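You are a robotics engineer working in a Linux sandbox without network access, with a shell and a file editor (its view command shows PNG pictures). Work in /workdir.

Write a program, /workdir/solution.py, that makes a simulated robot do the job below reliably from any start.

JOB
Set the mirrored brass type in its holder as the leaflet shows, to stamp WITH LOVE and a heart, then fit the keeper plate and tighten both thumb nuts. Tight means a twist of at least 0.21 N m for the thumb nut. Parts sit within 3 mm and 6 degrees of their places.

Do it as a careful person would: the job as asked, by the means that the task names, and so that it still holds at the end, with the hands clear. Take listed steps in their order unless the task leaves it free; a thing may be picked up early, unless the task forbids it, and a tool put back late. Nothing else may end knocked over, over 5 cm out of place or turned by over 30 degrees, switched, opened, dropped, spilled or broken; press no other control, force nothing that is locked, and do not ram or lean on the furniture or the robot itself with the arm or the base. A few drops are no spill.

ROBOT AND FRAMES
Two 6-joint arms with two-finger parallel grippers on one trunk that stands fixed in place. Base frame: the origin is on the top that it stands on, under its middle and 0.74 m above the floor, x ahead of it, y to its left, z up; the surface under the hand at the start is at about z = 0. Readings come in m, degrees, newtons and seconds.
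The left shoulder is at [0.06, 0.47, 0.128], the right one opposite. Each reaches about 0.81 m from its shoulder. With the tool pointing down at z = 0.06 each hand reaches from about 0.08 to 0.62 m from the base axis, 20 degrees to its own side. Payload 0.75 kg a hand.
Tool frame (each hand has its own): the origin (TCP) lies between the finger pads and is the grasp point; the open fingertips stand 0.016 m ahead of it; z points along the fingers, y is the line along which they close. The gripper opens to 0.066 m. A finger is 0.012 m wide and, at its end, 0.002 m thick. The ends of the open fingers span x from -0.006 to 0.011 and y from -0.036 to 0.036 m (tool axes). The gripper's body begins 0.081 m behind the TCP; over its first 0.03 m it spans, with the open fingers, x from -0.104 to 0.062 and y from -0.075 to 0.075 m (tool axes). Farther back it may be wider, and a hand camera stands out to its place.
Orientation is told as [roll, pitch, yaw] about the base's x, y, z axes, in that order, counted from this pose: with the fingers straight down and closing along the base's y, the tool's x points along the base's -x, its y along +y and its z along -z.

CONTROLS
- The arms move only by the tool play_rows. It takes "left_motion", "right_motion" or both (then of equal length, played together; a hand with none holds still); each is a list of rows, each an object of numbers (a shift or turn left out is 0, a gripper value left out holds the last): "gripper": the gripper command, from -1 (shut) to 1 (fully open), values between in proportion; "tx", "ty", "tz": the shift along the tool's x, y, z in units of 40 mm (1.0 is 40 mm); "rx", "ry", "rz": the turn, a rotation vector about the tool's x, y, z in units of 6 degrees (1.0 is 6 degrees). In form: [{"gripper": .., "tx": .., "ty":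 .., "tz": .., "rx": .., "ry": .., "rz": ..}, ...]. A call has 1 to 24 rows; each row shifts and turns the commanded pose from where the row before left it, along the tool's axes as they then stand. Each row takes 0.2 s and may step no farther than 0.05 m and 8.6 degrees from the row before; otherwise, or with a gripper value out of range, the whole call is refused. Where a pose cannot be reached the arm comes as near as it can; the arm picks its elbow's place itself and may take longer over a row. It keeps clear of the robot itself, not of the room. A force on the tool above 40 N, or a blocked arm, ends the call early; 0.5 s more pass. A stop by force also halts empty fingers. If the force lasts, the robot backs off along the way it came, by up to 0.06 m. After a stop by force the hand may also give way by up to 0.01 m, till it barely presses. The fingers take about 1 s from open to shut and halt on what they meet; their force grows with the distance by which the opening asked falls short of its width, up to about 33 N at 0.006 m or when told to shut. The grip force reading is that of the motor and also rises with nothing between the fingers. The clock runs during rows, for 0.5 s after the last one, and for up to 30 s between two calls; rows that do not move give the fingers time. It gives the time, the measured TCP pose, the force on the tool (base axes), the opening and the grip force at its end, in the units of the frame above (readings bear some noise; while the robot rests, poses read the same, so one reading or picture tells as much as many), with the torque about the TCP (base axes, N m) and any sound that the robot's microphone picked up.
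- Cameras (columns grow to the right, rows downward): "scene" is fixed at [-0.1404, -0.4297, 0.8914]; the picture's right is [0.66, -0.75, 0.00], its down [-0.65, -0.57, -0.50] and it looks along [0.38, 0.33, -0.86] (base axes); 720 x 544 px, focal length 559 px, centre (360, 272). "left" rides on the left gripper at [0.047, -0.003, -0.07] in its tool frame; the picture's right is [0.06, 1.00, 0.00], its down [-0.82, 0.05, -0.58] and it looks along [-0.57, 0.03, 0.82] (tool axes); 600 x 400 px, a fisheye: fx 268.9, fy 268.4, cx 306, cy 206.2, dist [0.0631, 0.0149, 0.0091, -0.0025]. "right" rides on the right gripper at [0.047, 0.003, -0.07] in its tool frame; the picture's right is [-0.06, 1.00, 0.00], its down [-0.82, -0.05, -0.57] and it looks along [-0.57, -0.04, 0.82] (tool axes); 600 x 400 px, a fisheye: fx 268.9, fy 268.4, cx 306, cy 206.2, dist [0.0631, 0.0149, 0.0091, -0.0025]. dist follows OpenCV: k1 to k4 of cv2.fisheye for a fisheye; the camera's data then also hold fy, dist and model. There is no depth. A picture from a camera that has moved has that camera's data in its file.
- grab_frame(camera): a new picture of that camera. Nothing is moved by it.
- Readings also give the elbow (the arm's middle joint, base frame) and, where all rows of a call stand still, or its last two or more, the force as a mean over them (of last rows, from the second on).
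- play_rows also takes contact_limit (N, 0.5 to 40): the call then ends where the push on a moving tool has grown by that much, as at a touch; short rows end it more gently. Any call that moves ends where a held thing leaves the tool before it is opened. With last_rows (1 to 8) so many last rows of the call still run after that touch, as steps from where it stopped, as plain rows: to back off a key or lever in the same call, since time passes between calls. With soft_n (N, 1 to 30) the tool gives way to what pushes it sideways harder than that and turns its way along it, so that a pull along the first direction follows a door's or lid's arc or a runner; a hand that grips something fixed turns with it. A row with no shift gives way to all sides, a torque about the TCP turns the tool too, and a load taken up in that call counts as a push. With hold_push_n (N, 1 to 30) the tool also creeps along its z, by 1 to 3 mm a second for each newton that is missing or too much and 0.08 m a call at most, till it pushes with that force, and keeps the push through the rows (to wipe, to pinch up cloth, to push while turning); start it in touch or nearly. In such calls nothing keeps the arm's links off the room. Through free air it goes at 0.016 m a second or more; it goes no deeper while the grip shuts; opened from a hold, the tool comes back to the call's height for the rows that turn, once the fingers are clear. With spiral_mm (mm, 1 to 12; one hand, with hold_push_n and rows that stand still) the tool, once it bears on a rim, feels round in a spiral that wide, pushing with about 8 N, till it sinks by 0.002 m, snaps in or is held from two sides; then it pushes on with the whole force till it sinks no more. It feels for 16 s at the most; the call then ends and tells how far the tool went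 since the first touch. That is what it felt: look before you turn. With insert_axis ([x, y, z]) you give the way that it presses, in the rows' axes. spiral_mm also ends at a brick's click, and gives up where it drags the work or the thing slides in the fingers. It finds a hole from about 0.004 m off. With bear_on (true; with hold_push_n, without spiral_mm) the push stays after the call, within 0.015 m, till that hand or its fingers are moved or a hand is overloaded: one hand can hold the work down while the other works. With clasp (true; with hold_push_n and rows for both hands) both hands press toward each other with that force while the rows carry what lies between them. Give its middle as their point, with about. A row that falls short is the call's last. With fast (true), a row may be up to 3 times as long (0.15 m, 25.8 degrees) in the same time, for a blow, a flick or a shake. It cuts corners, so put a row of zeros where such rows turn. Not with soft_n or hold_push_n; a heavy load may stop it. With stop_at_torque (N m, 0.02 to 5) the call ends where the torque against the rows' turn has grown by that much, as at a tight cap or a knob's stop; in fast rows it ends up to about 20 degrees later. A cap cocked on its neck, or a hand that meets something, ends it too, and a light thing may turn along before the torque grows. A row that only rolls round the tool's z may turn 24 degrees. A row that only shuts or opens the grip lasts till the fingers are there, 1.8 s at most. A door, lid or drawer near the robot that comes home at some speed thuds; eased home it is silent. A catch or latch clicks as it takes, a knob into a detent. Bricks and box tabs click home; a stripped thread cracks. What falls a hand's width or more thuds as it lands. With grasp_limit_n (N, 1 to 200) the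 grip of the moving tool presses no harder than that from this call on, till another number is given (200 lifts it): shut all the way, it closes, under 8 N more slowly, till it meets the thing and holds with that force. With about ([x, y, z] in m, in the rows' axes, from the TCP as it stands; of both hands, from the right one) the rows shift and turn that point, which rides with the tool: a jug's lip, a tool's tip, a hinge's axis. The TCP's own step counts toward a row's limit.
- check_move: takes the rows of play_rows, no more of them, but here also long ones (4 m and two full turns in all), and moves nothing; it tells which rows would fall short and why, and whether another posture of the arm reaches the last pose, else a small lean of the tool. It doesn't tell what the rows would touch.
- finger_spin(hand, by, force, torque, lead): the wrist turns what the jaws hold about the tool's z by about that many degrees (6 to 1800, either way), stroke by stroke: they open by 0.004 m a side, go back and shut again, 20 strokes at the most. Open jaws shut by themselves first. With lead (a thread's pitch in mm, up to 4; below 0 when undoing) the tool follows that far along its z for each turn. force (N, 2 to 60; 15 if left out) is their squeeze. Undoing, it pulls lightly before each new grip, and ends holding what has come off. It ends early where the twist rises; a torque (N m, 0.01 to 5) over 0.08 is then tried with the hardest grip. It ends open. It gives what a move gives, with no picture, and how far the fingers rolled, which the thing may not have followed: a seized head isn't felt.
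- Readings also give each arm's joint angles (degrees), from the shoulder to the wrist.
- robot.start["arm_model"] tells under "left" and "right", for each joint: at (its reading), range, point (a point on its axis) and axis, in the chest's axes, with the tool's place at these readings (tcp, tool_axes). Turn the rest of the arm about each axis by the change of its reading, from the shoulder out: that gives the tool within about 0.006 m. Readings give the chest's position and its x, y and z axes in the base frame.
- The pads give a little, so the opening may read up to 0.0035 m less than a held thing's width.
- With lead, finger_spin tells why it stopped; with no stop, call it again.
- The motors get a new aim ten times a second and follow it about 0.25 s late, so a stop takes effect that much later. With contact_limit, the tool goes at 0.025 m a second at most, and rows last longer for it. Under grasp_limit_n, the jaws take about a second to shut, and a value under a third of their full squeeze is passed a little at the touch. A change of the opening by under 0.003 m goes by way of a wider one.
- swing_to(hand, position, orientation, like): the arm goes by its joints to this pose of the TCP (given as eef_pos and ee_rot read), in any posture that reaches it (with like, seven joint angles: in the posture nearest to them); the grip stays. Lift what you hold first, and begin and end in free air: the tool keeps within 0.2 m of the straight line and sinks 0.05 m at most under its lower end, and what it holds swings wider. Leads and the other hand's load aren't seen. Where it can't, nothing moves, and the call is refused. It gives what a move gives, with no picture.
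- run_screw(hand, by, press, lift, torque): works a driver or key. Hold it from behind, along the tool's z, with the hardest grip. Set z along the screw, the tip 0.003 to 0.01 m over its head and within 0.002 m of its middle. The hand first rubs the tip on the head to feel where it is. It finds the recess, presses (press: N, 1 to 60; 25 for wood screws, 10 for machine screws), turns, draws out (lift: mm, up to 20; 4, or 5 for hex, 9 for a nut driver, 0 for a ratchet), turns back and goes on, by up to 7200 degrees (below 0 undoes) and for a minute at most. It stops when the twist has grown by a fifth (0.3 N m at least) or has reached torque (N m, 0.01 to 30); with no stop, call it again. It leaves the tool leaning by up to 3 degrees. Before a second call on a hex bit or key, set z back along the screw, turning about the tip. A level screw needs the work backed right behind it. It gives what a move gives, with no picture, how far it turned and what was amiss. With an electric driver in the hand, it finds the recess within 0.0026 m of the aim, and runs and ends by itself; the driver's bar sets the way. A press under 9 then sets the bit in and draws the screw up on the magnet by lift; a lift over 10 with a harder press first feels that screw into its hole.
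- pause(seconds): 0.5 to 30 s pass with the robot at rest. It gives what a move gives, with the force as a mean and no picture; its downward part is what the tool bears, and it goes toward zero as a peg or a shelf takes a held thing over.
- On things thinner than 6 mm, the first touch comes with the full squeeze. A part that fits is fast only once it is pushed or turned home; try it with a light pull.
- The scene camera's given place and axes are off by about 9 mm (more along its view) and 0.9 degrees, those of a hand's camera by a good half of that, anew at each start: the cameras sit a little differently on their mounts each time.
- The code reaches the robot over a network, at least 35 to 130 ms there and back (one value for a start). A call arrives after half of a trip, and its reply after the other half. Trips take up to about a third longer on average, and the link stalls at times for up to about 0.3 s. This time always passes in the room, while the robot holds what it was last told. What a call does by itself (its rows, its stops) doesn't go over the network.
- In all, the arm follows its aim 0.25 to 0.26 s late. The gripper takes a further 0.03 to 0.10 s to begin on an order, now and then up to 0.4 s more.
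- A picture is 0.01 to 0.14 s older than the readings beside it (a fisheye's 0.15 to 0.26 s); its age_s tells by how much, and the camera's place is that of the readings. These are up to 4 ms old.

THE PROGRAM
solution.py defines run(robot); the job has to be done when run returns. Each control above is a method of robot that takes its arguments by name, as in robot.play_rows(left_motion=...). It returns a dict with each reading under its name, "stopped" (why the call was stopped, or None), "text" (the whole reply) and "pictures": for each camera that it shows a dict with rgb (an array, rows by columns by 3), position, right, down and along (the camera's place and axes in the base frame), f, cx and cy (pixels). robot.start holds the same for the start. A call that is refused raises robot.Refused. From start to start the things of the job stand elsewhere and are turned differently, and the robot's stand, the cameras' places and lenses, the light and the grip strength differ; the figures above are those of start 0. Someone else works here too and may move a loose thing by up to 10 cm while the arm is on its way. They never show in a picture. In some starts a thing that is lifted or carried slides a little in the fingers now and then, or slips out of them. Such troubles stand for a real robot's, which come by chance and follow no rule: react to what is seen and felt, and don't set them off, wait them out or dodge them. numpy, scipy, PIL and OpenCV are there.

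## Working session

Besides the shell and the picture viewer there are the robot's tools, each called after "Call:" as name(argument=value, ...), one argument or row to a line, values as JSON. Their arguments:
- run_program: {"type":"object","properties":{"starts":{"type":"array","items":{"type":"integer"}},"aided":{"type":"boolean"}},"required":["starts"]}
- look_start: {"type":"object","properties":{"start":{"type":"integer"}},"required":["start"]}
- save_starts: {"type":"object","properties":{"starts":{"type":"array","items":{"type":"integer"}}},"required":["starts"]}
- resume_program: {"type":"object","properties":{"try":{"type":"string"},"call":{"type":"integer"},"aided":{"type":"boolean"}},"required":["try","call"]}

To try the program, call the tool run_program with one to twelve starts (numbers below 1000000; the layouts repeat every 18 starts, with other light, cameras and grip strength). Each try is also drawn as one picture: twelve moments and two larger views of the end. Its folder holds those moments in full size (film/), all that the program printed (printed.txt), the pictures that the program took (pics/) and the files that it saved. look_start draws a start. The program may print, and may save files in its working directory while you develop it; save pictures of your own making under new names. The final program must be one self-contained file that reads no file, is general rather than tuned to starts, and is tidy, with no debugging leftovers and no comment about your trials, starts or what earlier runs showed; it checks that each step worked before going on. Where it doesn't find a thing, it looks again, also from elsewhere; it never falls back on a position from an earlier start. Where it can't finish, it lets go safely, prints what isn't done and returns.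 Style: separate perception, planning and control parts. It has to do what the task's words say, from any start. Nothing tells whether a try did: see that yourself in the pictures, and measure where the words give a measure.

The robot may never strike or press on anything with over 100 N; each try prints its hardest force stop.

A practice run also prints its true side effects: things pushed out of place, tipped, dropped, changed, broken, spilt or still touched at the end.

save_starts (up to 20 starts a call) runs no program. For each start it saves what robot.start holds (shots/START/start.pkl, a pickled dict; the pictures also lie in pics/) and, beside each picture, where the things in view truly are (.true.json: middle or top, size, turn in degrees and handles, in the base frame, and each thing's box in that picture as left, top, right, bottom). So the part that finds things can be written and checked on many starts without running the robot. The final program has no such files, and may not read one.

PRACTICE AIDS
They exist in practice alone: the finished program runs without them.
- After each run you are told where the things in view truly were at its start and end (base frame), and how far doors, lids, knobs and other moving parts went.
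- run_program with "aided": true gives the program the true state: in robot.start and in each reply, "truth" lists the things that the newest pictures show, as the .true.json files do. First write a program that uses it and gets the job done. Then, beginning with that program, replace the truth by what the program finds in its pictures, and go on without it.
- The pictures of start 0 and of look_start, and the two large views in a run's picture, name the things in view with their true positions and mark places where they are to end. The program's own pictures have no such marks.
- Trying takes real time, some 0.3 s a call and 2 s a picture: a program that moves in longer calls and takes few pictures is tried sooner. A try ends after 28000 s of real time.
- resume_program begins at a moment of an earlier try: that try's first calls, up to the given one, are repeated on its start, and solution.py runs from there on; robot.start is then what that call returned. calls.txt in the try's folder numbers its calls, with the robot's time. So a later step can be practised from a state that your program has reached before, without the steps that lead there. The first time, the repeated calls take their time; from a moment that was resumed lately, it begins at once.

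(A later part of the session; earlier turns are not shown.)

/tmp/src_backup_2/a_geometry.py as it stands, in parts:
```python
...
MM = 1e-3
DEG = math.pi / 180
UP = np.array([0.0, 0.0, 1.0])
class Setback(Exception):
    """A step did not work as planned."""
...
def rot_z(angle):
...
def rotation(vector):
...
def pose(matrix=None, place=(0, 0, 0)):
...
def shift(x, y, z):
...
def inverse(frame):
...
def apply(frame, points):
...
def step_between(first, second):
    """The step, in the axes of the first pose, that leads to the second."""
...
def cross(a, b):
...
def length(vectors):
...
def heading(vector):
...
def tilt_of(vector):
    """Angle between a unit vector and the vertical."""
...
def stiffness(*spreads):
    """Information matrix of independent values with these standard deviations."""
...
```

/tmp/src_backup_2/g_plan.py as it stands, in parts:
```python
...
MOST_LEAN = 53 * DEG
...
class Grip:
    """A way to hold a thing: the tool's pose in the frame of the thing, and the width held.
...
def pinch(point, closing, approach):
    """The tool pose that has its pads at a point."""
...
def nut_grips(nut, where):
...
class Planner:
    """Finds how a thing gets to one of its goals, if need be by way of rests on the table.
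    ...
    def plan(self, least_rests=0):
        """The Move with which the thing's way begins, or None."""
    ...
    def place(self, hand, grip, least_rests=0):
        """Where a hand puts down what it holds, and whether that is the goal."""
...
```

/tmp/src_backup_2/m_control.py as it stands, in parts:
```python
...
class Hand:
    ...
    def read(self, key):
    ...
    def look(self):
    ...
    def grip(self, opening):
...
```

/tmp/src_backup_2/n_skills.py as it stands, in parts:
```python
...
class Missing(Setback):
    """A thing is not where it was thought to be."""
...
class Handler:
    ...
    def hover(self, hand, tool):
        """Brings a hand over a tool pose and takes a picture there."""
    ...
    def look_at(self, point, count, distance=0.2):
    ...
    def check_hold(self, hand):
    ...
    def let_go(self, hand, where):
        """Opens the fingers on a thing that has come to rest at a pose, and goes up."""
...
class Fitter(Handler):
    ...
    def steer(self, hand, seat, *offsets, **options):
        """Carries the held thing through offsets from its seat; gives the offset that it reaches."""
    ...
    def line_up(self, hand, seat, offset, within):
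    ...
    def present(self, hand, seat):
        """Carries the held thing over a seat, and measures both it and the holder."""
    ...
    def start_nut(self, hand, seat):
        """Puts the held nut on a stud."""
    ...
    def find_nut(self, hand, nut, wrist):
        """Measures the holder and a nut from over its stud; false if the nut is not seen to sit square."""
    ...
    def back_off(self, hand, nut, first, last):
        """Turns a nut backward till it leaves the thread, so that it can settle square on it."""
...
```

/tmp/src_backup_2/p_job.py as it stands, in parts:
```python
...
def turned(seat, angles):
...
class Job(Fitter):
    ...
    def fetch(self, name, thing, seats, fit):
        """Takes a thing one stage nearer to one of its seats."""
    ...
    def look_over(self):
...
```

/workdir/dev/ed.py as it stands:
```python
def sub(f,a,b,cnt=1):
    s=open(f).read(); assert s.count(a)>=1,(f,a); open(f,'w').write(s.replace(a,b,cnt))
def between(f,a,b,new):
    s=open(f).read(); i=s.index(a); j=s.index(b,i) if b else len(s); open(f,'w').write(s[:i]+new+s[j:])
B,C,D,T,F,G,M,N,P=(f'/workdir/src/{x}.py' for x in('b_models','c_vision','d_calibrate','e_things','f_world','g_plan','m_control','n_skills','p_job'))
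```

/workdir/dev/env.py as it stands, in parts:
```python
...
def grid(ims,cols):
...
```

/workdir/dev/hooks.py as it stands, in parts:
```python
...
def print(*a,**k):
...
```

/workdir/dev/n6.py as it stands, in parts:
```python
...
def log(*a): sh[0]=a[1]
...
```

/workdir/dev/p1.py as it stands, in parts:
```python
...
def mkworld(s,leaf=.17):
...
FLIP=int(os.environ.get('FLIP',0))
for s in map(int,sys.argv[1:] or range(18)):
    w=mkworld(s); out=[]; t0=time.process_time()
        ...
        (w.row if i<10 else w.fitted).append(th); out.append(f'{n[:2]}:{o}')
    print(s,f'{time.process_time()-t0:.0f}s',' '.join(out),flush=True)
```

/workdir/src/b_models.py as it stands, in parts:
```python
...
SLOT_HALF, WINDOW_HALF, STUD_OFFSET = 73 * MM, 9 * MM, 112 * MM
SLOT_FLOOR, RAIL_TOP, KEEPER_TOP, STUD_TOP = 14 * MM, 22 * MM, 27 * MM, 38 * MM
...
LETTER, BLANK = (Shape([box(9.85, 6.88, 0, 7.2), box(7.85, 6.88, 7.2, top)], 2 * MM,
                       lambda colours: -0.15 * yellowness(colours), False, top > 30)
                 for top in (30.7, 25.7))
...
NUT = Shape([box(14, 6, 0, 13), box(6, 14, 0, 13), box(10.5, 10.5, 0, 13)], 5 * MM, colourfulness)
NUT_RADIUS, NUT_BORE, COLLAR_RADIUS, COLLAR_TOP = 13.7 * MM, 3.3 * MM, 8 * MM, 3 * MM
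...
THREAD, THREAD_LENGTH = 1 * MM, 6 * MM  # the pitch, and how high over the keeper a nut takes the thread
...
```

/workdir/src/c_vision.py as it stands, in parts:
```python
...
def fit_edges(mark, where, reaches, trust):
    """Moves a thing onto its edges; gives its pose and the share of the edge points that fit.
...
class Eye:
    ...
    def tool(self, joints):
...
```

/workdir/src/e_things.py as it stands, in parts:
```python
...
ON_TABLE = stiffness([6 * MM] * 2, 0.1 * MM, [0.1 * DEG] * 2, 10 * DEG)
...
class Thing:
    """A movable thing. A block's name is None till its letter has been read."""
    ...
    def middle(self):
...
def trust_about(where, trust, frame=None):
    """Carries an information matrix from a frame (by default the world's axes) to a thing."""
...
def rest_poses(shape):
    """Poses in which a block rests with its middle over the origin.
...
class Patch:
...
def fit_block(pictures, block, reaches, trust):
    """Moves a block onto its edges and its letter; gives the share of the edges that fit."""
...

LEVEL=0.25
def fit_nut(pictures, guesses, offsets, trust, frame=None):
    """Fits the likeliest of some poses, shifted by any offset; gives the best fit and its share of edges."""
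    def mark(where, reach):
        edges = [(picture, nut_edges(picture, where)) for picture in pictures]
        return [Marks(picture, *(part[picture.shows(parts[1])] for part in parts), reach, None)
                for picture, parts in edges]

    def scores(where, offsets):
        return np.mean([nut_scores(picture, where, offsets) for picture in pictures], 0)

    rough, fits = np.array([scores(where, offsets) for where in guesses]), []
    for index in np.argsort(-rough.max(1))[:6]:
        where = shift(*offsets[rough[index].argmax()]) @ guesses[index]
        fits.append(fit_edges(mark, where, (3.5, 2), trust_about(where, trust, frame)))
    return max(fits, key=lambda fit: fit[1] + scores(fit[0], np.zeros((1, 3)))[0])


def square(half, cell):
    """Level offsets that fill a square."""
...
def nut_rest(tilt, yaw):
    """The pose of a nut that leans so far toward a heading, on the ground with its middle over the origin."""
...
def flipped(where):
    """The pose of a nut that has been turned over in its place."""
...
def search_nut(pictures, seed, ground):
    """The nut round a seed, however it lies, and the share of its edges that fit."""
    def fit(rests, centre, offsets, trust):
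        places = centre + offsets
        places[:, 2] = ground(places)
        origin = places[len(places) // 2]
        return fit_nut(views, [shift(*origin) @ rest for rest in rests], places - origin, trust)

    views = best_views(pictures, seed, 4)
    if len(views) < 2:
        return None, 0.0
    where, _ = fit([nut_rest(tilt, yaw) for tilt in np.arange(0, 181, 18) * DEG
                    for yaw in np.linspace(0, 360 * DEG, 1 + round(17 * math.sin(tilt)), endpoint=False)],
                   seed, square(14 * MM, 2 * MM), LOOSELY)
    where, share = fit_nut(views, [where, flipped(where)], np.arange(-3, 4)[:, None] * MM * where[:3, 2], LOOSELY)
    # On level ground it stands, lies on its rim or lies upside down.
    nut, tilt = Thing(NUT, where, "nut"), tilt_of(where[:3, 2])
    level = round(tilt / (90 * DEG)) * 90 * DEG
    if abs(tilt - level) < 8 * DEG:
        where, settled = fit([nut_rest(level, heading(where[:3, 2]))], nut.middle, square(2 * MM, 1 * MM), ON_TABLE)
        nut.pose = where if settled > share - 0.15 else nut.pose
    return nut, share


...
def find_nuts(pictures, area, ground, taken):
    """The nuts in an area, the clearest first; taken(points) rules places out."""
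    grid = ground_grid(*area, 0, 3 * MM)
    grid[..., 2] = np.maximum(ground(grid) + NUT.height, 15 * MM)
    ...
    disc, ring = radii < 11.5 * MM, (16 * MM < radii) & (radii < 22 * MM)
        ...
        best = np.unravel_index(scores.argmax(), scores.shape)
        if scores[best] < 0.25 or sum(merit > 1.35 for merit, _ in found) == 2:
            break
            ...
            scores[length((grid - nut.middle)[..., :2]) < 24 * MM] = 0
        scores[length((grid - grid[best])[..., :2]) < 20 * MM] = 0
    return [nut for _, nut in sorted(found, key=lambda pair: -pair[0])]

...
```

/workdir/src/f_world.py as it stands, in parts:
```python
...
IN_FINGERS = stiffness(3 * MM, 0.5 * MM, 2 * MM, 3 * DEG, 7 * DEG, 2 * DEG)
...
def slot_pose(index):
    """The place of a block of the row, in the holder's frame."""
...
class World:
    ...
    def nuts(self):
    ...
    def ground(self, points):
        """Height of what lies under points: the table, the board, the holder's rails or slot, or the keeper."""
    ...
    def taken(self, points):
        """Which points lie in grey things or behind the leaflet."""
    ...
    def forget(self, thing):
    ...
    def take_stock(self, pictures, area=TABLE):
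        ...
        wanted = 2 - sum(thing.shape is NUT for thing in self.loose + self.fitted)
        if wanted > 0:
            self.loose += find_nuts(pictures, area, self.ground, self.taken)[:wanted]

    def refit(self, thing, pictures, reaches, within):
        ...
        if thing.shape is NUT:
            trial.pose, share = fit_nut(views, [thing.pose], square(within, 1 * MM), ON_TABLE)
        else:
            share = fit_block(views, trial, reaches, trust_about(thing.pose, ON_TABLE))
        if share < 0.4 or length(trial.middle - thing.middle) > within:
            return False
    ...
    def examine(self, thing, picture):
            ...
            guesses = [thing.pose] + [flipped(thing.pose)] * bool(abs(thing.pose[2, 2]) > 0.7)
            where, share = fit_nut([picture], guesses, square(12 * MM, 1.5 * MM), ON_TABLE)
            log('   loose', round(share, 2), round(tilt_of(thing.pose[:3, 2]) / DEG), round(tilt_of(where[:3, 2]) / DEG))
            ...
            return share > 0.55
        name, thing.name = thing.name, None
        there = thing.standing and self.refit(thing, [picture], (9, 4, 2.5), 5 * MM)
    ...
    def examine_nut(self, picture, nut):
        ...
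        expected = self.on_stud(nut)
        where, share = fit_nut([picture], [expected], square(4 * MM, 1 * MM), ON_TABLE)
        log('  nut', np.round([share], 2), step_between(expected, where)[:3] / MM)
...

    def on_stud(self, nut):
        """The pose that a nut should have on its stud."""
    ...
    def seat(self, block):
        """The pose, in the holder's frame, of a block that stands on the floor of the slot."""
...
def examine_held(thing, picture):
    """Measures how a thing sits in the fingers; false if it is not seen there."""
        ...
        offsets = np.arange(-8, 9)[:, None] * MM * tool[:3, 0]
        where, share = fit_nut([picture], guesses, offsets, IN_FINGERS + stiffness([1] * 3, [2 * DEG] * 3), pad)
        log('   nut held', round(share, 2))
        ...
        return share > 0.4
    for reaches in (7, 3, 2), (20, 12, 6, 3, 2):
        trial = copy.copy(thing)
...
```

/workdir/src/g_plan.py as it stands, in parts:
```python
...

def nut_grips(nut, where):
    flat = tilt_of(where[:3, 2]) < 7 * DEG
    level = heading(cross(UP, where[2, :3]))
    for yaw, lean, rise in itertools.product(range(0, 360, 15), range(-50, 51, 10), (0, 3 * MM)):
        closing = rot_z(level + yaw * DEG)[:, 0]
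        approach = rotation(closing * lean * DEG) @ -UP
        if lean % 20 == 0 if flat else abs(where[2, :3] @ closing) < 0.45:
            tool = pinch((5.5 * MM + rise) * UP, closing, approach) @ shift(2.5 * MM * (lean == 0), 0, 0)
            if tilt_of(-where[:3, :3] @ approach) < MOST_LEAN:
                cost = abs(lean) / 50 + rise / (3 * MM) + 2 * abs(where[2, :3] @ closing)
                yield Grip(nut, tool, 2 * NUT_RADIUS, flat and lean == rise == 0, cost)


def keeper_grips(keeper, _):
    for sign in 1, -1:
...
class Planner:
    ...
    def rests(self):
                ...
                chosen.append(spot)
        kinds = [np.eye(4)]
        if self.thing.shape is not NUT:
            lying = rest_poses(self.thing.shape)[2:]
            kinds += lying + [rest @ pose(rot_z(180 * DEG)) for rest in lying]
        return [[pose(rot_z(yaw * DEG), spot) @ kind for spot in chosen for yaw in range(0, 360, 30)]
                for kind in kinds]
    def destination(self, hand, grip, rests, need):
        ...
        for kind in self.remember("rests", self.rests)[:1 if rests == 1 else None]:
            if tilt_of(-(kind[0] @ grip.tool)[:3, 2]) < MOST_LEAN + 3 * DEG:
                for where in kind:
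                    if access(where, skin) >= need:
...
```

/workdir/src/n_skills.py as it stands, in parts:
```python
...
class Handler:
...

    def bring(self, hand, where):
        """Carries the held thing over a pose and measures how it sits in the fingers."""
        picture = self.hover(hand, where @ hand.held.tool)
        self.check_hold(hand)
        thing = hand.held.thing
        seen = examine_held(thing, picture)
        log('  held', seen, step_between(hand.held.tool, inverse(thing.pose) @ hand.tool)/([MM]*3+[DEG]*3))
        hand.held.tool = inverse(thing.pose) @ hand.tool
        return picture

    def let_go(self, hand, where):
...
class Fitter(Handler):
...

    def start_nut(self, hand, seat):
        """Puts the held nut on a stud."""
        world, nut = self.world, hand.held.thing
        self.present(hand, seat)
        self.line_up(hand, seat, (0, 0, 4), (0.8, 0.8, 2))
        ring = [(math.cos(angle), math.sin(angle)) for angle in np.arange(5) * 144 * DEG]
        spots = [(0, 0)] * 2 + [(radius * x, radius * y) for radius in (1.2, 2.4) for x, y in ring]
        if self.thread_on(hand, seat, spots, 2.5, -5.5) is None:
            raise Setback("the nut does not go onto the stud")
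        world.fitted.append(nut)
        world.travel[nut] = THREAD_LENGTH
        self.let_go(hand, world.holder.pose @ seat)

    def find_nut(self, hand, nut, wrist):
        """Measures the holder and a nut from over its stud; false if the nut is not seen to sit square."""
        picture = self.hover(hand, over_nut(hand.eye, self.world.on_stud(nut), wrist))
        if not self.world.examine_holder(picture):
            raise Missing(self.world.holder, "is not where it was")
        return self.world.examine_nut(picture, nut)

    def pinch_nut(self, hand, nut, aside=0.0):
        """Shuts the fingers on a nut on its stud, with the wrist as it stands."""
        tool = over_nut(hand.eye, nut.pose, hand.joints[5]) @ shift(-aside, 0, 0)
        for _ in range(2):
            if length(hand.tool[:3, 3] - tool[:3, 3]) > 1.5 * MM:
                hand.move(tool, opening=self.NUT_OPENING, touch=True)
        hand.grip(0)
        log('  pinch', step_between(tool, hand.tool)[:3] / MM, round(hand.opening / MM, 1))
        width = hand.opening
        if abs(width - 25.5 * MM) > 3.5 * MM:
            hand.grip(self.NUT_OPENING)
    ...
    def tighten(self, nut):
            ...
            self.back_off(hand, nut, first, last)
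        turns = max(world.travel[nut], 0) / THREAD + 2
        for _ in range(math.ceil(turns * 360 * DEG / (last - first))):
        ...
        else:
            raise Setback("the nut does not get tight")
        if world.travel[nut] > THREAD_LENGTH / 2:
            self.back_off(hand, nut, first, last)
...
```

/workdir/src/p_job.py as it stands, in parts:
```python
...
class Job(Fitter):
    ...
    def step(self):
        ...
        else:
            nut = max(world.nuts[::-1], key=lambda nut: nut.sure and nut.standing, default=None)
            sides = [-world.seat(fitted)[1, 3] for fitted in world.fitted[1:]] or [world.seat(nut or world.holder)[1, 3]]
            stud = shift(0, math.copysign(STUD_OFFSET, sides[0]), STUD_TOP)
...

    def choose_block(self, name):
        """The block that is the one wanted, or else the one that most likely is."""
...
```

```bash
cd /workdir; cat > /tmp/e5.py <<'E'
exec(open('/workdir/dev/ed.py').read())
sub(T,'LEVEL=0.25','LEVEL=0.2')
sub(T,'''gives the best fit and its share of edges."""''','''gives the best fit and its merit, about 1 if good."""''')
sub(T,'''        fits.append(fit_edges(mark, where, (3.5, 2), trust_about(where, trust, frame)))
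    return max(fits, key=lambda fit: fit[1] + scores(fit[0], np.zeros((1, 3)))[0])
''','''        where, share = fit_edges(mark, where, (3.5, 2), trust_about(where, trust, frame))
        fits.append((scores(where, np.zeros((1, 3)))[0], share, where))
    score, share, where = max(fits, key=lambda fit: fit[0] + WS * fit[1])
    return where, score + share
WS=0.15
''')
sub(T,'''and the share of its edges that fit."""
    def fit(rests''','''and the merit of its fit."""
    def fit(rests''')
sub(T,'where, share = fit_nut(views, [where, flipped','where, merit = fit_nut(views, [where, flipped')
sub(T,'''settled > share - 0.15 else nut.pose
    return nut, share''','''settled > merit - 0.2 else nut.pose
    return nut, merit''')
between(T,'''        if scores[best] < 0.25''','''        scores[length((grid - grid[best])''','''        if scores[best] < 0.25 or sum(merit > 1.7 for merit, _ in found) == 2:
            break
        nut, merit = search_nut(pictures, grid[best].astype(float), ground)
        log('   seed', grid[best] / MM, round(float(scores[best]), 2), round(merit, 2), nut and nut.middle / MM, nut and round(tilt_of(nut.pose[:3, 2]) / DEG))
        if nut and scores[best] + merit > 1.2 and not taken(nut.middle[None])[0]:
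            found.append((scores[best] + merit, nut))
            scores[length((grid - nut.middle)[..., :2]) < 24 * MM] = 0
''')
sub(F,'''        if wanted > 0:
            self.loose += find_nuts(pictures, area, self.ground, self.taken)[:wanted]
''','''        for nut in find_nuts(pictures, area, self.ground, self.taken)[:wanted] if wanted > 0 else []:
            self.add_nut(nut)

    def add_nut(self, nut):
        """Notes a nut that has been seen, on a stud or lying about."""
        self.forget(nut)
        local = inverse(self.holder.pose) @ nut.pose
        on_stud = length(np.abs(local[:2, 3]) - (0, STUD_OFFSET)) < 4 * MM and tilt_of(local[:3, 2]) < 20 * DEG
        if on_stud and self.fitted:
            self.fitted.append(nut)
            self.travel[nut] = np.clip(local[2, 3] - KEEPER_TOP, 0, THREAD_LENGTH)
        else:
            self.loose.append(nut)
''')
sub(F,'''            trial.pose, share = fit_nut(views, [thing.pose], square(within, 1 * MM), ON_TABLE)
        else:
            share = fit_block(views, trial, reaches, trust_about(thing.pose, ON_TABLE))
        if share < 0.4 or length''','''            trial.pose, merit = fit_nut(views, [thing.pose], square(within, 1 * MM), ON_TABLE)
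            seen = merit > 0.7
        else:
            seen = fit_block(views, trial, reaches, trust_about(thing.pose, ON_TABLE)) > 0.4
        if not seen or length''')
between(F,'''            where, share = fit_nut([picture], guesses, square(12''','''        name, thing.name =''','''            where, merit = fit_nut([picture], guesses, square(12 * MM, 1.5 * MM), ON_TABLE)
            log('   loose', round(merit, 2), round(tilt_of(thing.pose[:3, 2]) / DEG), round(tilt_of(where[:3, 2]) / DEG))
            seen = merit > (0.8 if thing.standing else 0.55)
            thing.pose = where if seen else thing.pose
            return seen
''')
between(F,'''        where, share = fit_nut([picture], [expected]''','''    def on_stud''','''        where, merit = fit_nut([picture], [expected, flipped(expected)], square(4 * MM, 1 * MM), ON_TABLE)
        log('  nut', np.round([merit, where[2, 2]], 2), step_between(expected, where)[:3] / MM)
        seen = merit > 0.8 and where[2, 2] > 0
        nut.pose = where if seen else expected
        return seen

''')
between(F,'''        where, share = fit_nut([picture], guesses, offsets, IN''','''    for reaches in (7, 3, 2)''','''        where, merit = fit_nut([picture], guesses, offsets, IN_FINGERS + stiffness([1] * 3, [2 * DEG] * 3), pad)
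        log('   nut held', round(merit, 2))
        thing.pose = where if merit > 0.7 else thing.pose
        return merit > 0.7
''')
between(G,'def nut_grips','def keeper_grips','''def nut_grips(nut, where):
    flat = abs(where[2, 2]) > math.cos(7 * DEG)
    level = heading(cross(UP, where[2, :3]))
    for yaw, angle in itertools.product(range(0, 360, 15), range(-180, 180, 20 if flat else 10)):
        closing = rot_z(level + yaw * DEG)[:, 0]
        approach = rotation(closing * angle * DEG) @ -UP
        lean, slope = tilt_of(-where[:3, :3] @ approach), abs(where[2, :3] @ closing)
        if lean < MOST_LEAN and slope < 0.45:
            for rise in 0, 3 * MM:
                yield Grip(nut, pinch(7 * MM * UP + 1.5 * MM * approach + rise * where[2, :3], closing, approach),
                           2 * NUT_RADIUS, flat and angle == rise == 0, lean / DEG / 50 + rise / (3 * MM) + 2 * slope)


''')
sub(G,'''        kinds = [np.eye(4)]
        if self.thing.shape is not NUT:
            lying = rest_poses(self.thing.shape)[2:]
            kinds += lying + [rest @ pose(rot_z(180 * DEG)) for rest in lying]
''','''        nut = self.thing.shape is NUT
        lying = [nut_rest(90 * DEG, 0)] if nut else rest_poses(self.thing.shape)[2:]
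        kinds = [np.eye(4)] + [rest @ pose(rot_z(spin * DEG)) for spin in range(0, 360, 30 if nut else 180)
                               for rest in lying]
''')
sub(G,'''            if tilt_of(-(kind[0] @ grip.tool)[:3, 2]) < MOST_LEAN + 3 * DEG:
''','''            tool = kind[0] @ grip.tool
            if tilt_of(-tool[:3, 2]) < MOST_LEAN + 3 * DEG and abs(tool[2, 1]) < 0.3:
''')
sub(N,'''    def bring(self, hand, where):
        """Carries the held thing over a pose and measures how it sits in the fingers."""
        picture = self.hover(hand, where @ hand.held.tool)
        self.check_hold(hand)
        thing = hand.held.thing
        seen = examine_held(thing, picture)
        log('  held', seen, step_between(hand.held.tool, inverse(thing.pose) @ hand.tool)/([MM]*3+[DEG]*3))
        hand.held.tool = inverse(thing.pose) @ hand.tool
        return picture
''','''    def measure_held(self, hand, picture):
        """Measures how the held thing sits in the fingers; false if it is not seen there."""
        self.check_hold(hand)
        thing = hand.held.thing
        seen = examine_held(thing, picture)
        log('  held', seen, step_between(hand.held.tool, inverse(thing.pose) @ hand.tool)/([MM]*3+[DEG]*3))
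        hand.held.tool = inverse(thing.pose) @ hand.tool
        return seen

    def bring(self, hand, where):
        """Carries the held thing over a pose and measures it there."""
        picture = self.hover(hand, where @ hand.held.tool)
        self.measure_held(hand, picture)
        return picture
''')
between(N,'    def start_nut(','    def find_nut(','''    def start_nut(self, hand, seat):
        """Puts the held nut on a stud. It is measured at each try, as a miss may tip it in the fingers."""
        world, nut = self.world, hand.held.thing
        ring = [(math.cos(angle), math.sin(angle)) for angle in np.arange(5) * 144 * DEG]
        for spot in [(0, 0)] * 2 + [(radius * x, radius * y) for radius in (1.4, 2.6) for x, y in ring]:
            if not self.measure_held(hand, self.present(hand, seat)) or tilt_of(-hand.held.tool[:3, 2]) > 20 * DEG:
                raise Setback("the nut sits askew in the fingers")
            self.line_up(hand, seat, (*spot, 4), (0.8, 0.8, 2))
            if self.steer(hand, seat, (*spot, -5.5), step=3 * MM, touch=True)[2] > -2.5:
                continue
            if self.measure_held(hand, hand.look()):
                miss = step_between(world.holder.pose @ seat, nut.pose)
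                log('  sits', miss / ([MM] * 3 + [DEG] * 3))
                if length(miss[:2]) < 3.5 * MM and miss[2] < -2.5 * MM and length(miss[3:5]) < 8 * DEG:
                    world.fitted.append(nut)
                    world.travel[nut] = THREAD_LENGTH
                    return self.let_go(hand, world.holder.pose @ seat)
        raise Setback("the nut does not go onto the stud")

    def inspect_nut(self, nut):
        """Looks from several sides at how a nut lies."""
        pictures = self.look_at(nut.middle, 3, 0.13)
        found, merit = search_nut(pictures, nut.middle, self.world.ground)
        log('  inspect', round(merit, 2), found and found.middle / MM, found and round(tilt_of(found.pose[:3, 2]) / DEG))
        if merit < 0.6:
            raise Missing(nut, "is not where it was")
        nut.pose, nut.sure = found.pose, True
        self.world.add_nut(nut)

''')
between(N,'''        for _ in range(2):
            if self.find_nut(hand, nut, first)''','''        turns = max(''','''        if not self.find_nut(hand, nut, first) and world.travel[nut] > THREAD_LENGTH / 2:
            self.inspect_nut(nut)
            if nut not in world.fitted:
                raise Setback("the nut does not sit on its stud")
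            self.find_nut(hand, nut, first)
            self.back_off(hand, nut, first, last)
            self.find_nut(hand, nut, first)
''')
sub(N,'''        else:
            raise Setback("the nut does not get tight")''','''        else:
            self.inspect_nut(nut)
            raise Setback("the nut does not get tight")''')
between(P,'''        else:
            nut = max(world.nuts''','''    def choose_block''','''        elif len(world.nuts + world.fitted[1:]) < 2:
            self.look_over()
        else:
            self.fetch_nut(max(world.nuts[::-1], key=lambda nut: world.ground(nut.middle) > 12 * MM))

    def fetch_nut(self, nut):
        """Takes a nut toward the free stud, or the nearer one."""
        world = self.world
        if not nut.standing and not nut.sure:
            return self.inspect_nut(nut)
        side = -world.seat(world.fitted[1])[1, 3] if world.fitted[1:] else world.seat(nut)[1, 3]
        stud = shift(0, math.copysign(STUD_OFFSET, side), STUD_TOP)
        self.fetch("nut", nut, turned(stud, range(0, 360, 30)), self.start_nut)

''')
E
python3 /tmp/e5.py; python3 dev/n6.py | awk '{printf "%s ", $4}'; echo
cat > dev/p2.py <<'E'
src=open('/workdir/dev/p1.py').read(); exec(src[:src.index('for s in map')])
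rng=np.random.default_rng(int(sys.argv[1]))
for k in range(int(sys.argv[2])):
    s=rng.integers(18); w=mkworld(s); w.loose=[t for t in w.loose if t.name in('S','N','A','nut')]; w.keeper.pose=w.holder.pose@shift(0,0,RAIL_TOP); w.fitted=[w.keeper]
    w.row=[Thing(LETTER,w.holder.pose@slot_pose(i)) for i in range(10)]
    th=w.nuts[rng.integers(2)]; tilt=rng.choice([90,180]); pl=th.middle*[1,1,0]+np.r_[rng.normal(0,.01,2),0]
    if k%3==2: pl=apply(w.holder.pose,(rng.normal()*.005,rng.choice([-1,1])*.094,0)); tilt=rng.choice([0,90,180])
    pl[2]=w.ground(pl); th.pose=shift(*pl)@nut_rest(tilt*DEG,rng.uniform(0,6.3))@pose(rot_z(rng.uniform(0,6.3)))
    goals=[w.holder.pose@pose(rot_z(a*DEG),(0,STUD_OFFSET*rng.choice([-1,1]) if 0 else STUD_OFFSET*(-1)**k,STUD_TOP)) for a in range(0,360,30)]
    o=''; t0=time.process_time()
    for step in range(5):
        P=Planner(w,hands,th,goals); m=P.plan()
        if not m: o+='**NONE'; break
        where,fin=P.place(m.hand,m.grip); lean=lambda p:round(tilt_of(-(p@m.grip.tool)[:3,2])/DEG)
        o+=' '+m.hand.name[0]+f'{m.ease:.1f}/{lean(th.pose)}>{lean(where)}'+('' if fin else f'({where[0,3]*100:.0f},{where[1,3]*100:.0f},T{tilt_of(where[:3,2])/DEG:.0f})')
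        th.pose=where
        if fin: break
    print(s,np.round(pl*1e3),tilt,f'{time.process_time()-t0:.0f}s',o,flush=True)
E
timeout 500 python3 dev/p2.py 0 18
```

```text
1.25 1.43 1.26 1.09 1.26 1.39 1.32 1.46 1.36 1.24 1.4 1.38 1.27 1.25 1.37 1.32 1.48 1.23 1.28 1.28 1.29 1.36 1.31 1.17 1.09 0.17 1.38 1.37 1.29 1.3 1.24 1.3 1.38 1.39 1.21 1.44 1.48 1.26 
15 [261.00 -30.00   8.00] 180 3s  r0.6/40>50(17,9,T90) l1.0/40>50(17,9,T0) l1.0/0>0
4 [ 209.00  149.00    8.00] 180 2s  l0.6/40>50(20,-19,T90) r0.8/42>50(21,-13,T0) r1.0/0>9
12 [ 248.00   54.00   35.00] 0 0s  l0.6/0>0
15 [ 416.00  211.00    8.00] 90 1s  l1.0/40>50(24,-21,T0) r1.0/0>0
4 [ 193.00  147.00    8.00] 180 3s  l0.6/40>51(17,17,T90) l1.0/40>50(18,17,T0) l1.0/0>9
6 [ 205.00   54.00   35.00] 90 6s  l1.0/0>5(13,-9,T90) r1.0/40>50(20,-22,T0) r1.0/0>0
12 [ 308.00 -227.00    8.00] 90 4s  r1.0/0>5(17,7,T90) l0.9/42>50(17,8,T0) l1.0/0>0
16 [  14.00 -111.00    0.00] 90 3s  r1.0/20>25(19,-18,T90) r1.0/40>50(20,-18,T0) r1.0/0>0
0 [ 260.00   30.00   35.00] 0 0s  l0.6/0>0
1 [ 262.00   86.00    8.00] 90 1s  l1.0/40>50(23,-12,T0) r1.0/0>4
17 [ 340.00  380.00    0.00] 180 3s  l0.6/40>51(19,13,T90) l0.8/40>50(18,14,T0) l1.0/0>5
1 [ 183.00   71.00   32.00] 180 2s  l0.8/40>52(23,-11,T90) r0.6/52>40(12,-21,T0) r1.0/0>4
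3 [ 415.00   38.00    0.00] 90 2s  l1.0/20>25(11,12,T90) l0.7/42>50(12,12,T0) l1.0/0>0
7 [ 177.00 -267.00    0.00] 180 5s  r0.6/40>52(25,-13,T90) r1.0/40>50(26,-13,T0) r1.0/0>0
5 [ 258.00  154.00   35.00] 180 3s  l0.6/40>51(23,24,T90) l0.6/42>50(24,24,T0) l1.0/0>0
16 [ 365.00  323.00    0.00] 180 1s **NONE
6 [ 255.00 -427.00    0.00] 90 2s  r1.0/40>50(29,11,T0) l1.0/0>0
14 [ 127.00   29.00   34.00] 0 0s  r0.6/0>0
```

```bash
cd /workdir; ls; ls dev; wc -l src/*.py
```

```text
dev
pics
runs
shots
solution.py
src
start0
ba0.py
ba1.py
base0.py
base1.py
build.sh
c1.py
ed.py
env.py
fing.pkl
fing0.py
fing1.py
fit0.py
h1.py
h2.py
h3.py
h4.py
hooks.py
k1.py
k2.py
kin1.py
lay.py
lg.sh
m_a.py
m_b.py
m_c.py
m_collect.py
m_d.py
m_e.py
m_f.py
m_servo.py
m_servo2.py
mont.py
mv.py
mv2.py
mv3.py
n1.py
n10.py
n11.py
n2.py
n3.py
n4.py
n5.py
n6.py
n7.py
n8.py
n9.py
n9b.py
nutlib.py
p1.py
p2.py
poses.pkl
resume.txt
sc1.py
sc2.py
sm.sh
t1.py
t2.py
t3.py
t4.py
t5.py
t6.py
t7.py
t8.py
t9.py
v1.py
v10.py
v2.py
v2b.py
v2c.py
v2d.py
v3.py
v4.py
v5.py
v6.py
v7.py
v8.py
v9.py
vis0.py
w1.py
w2.py
w3.py
w4.py
   181 src/a_geometry.py
   231 src/b_models.py
   252 src/c_vision.py
   149 src/d_calibrate.py
   378 src/e_things.py
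   286 src/f_world.py
   349 src/g_plan.py
   155 src/m_control.py
   466 src/n_skills.py
   182 src/p_job.py
  2629 total
```

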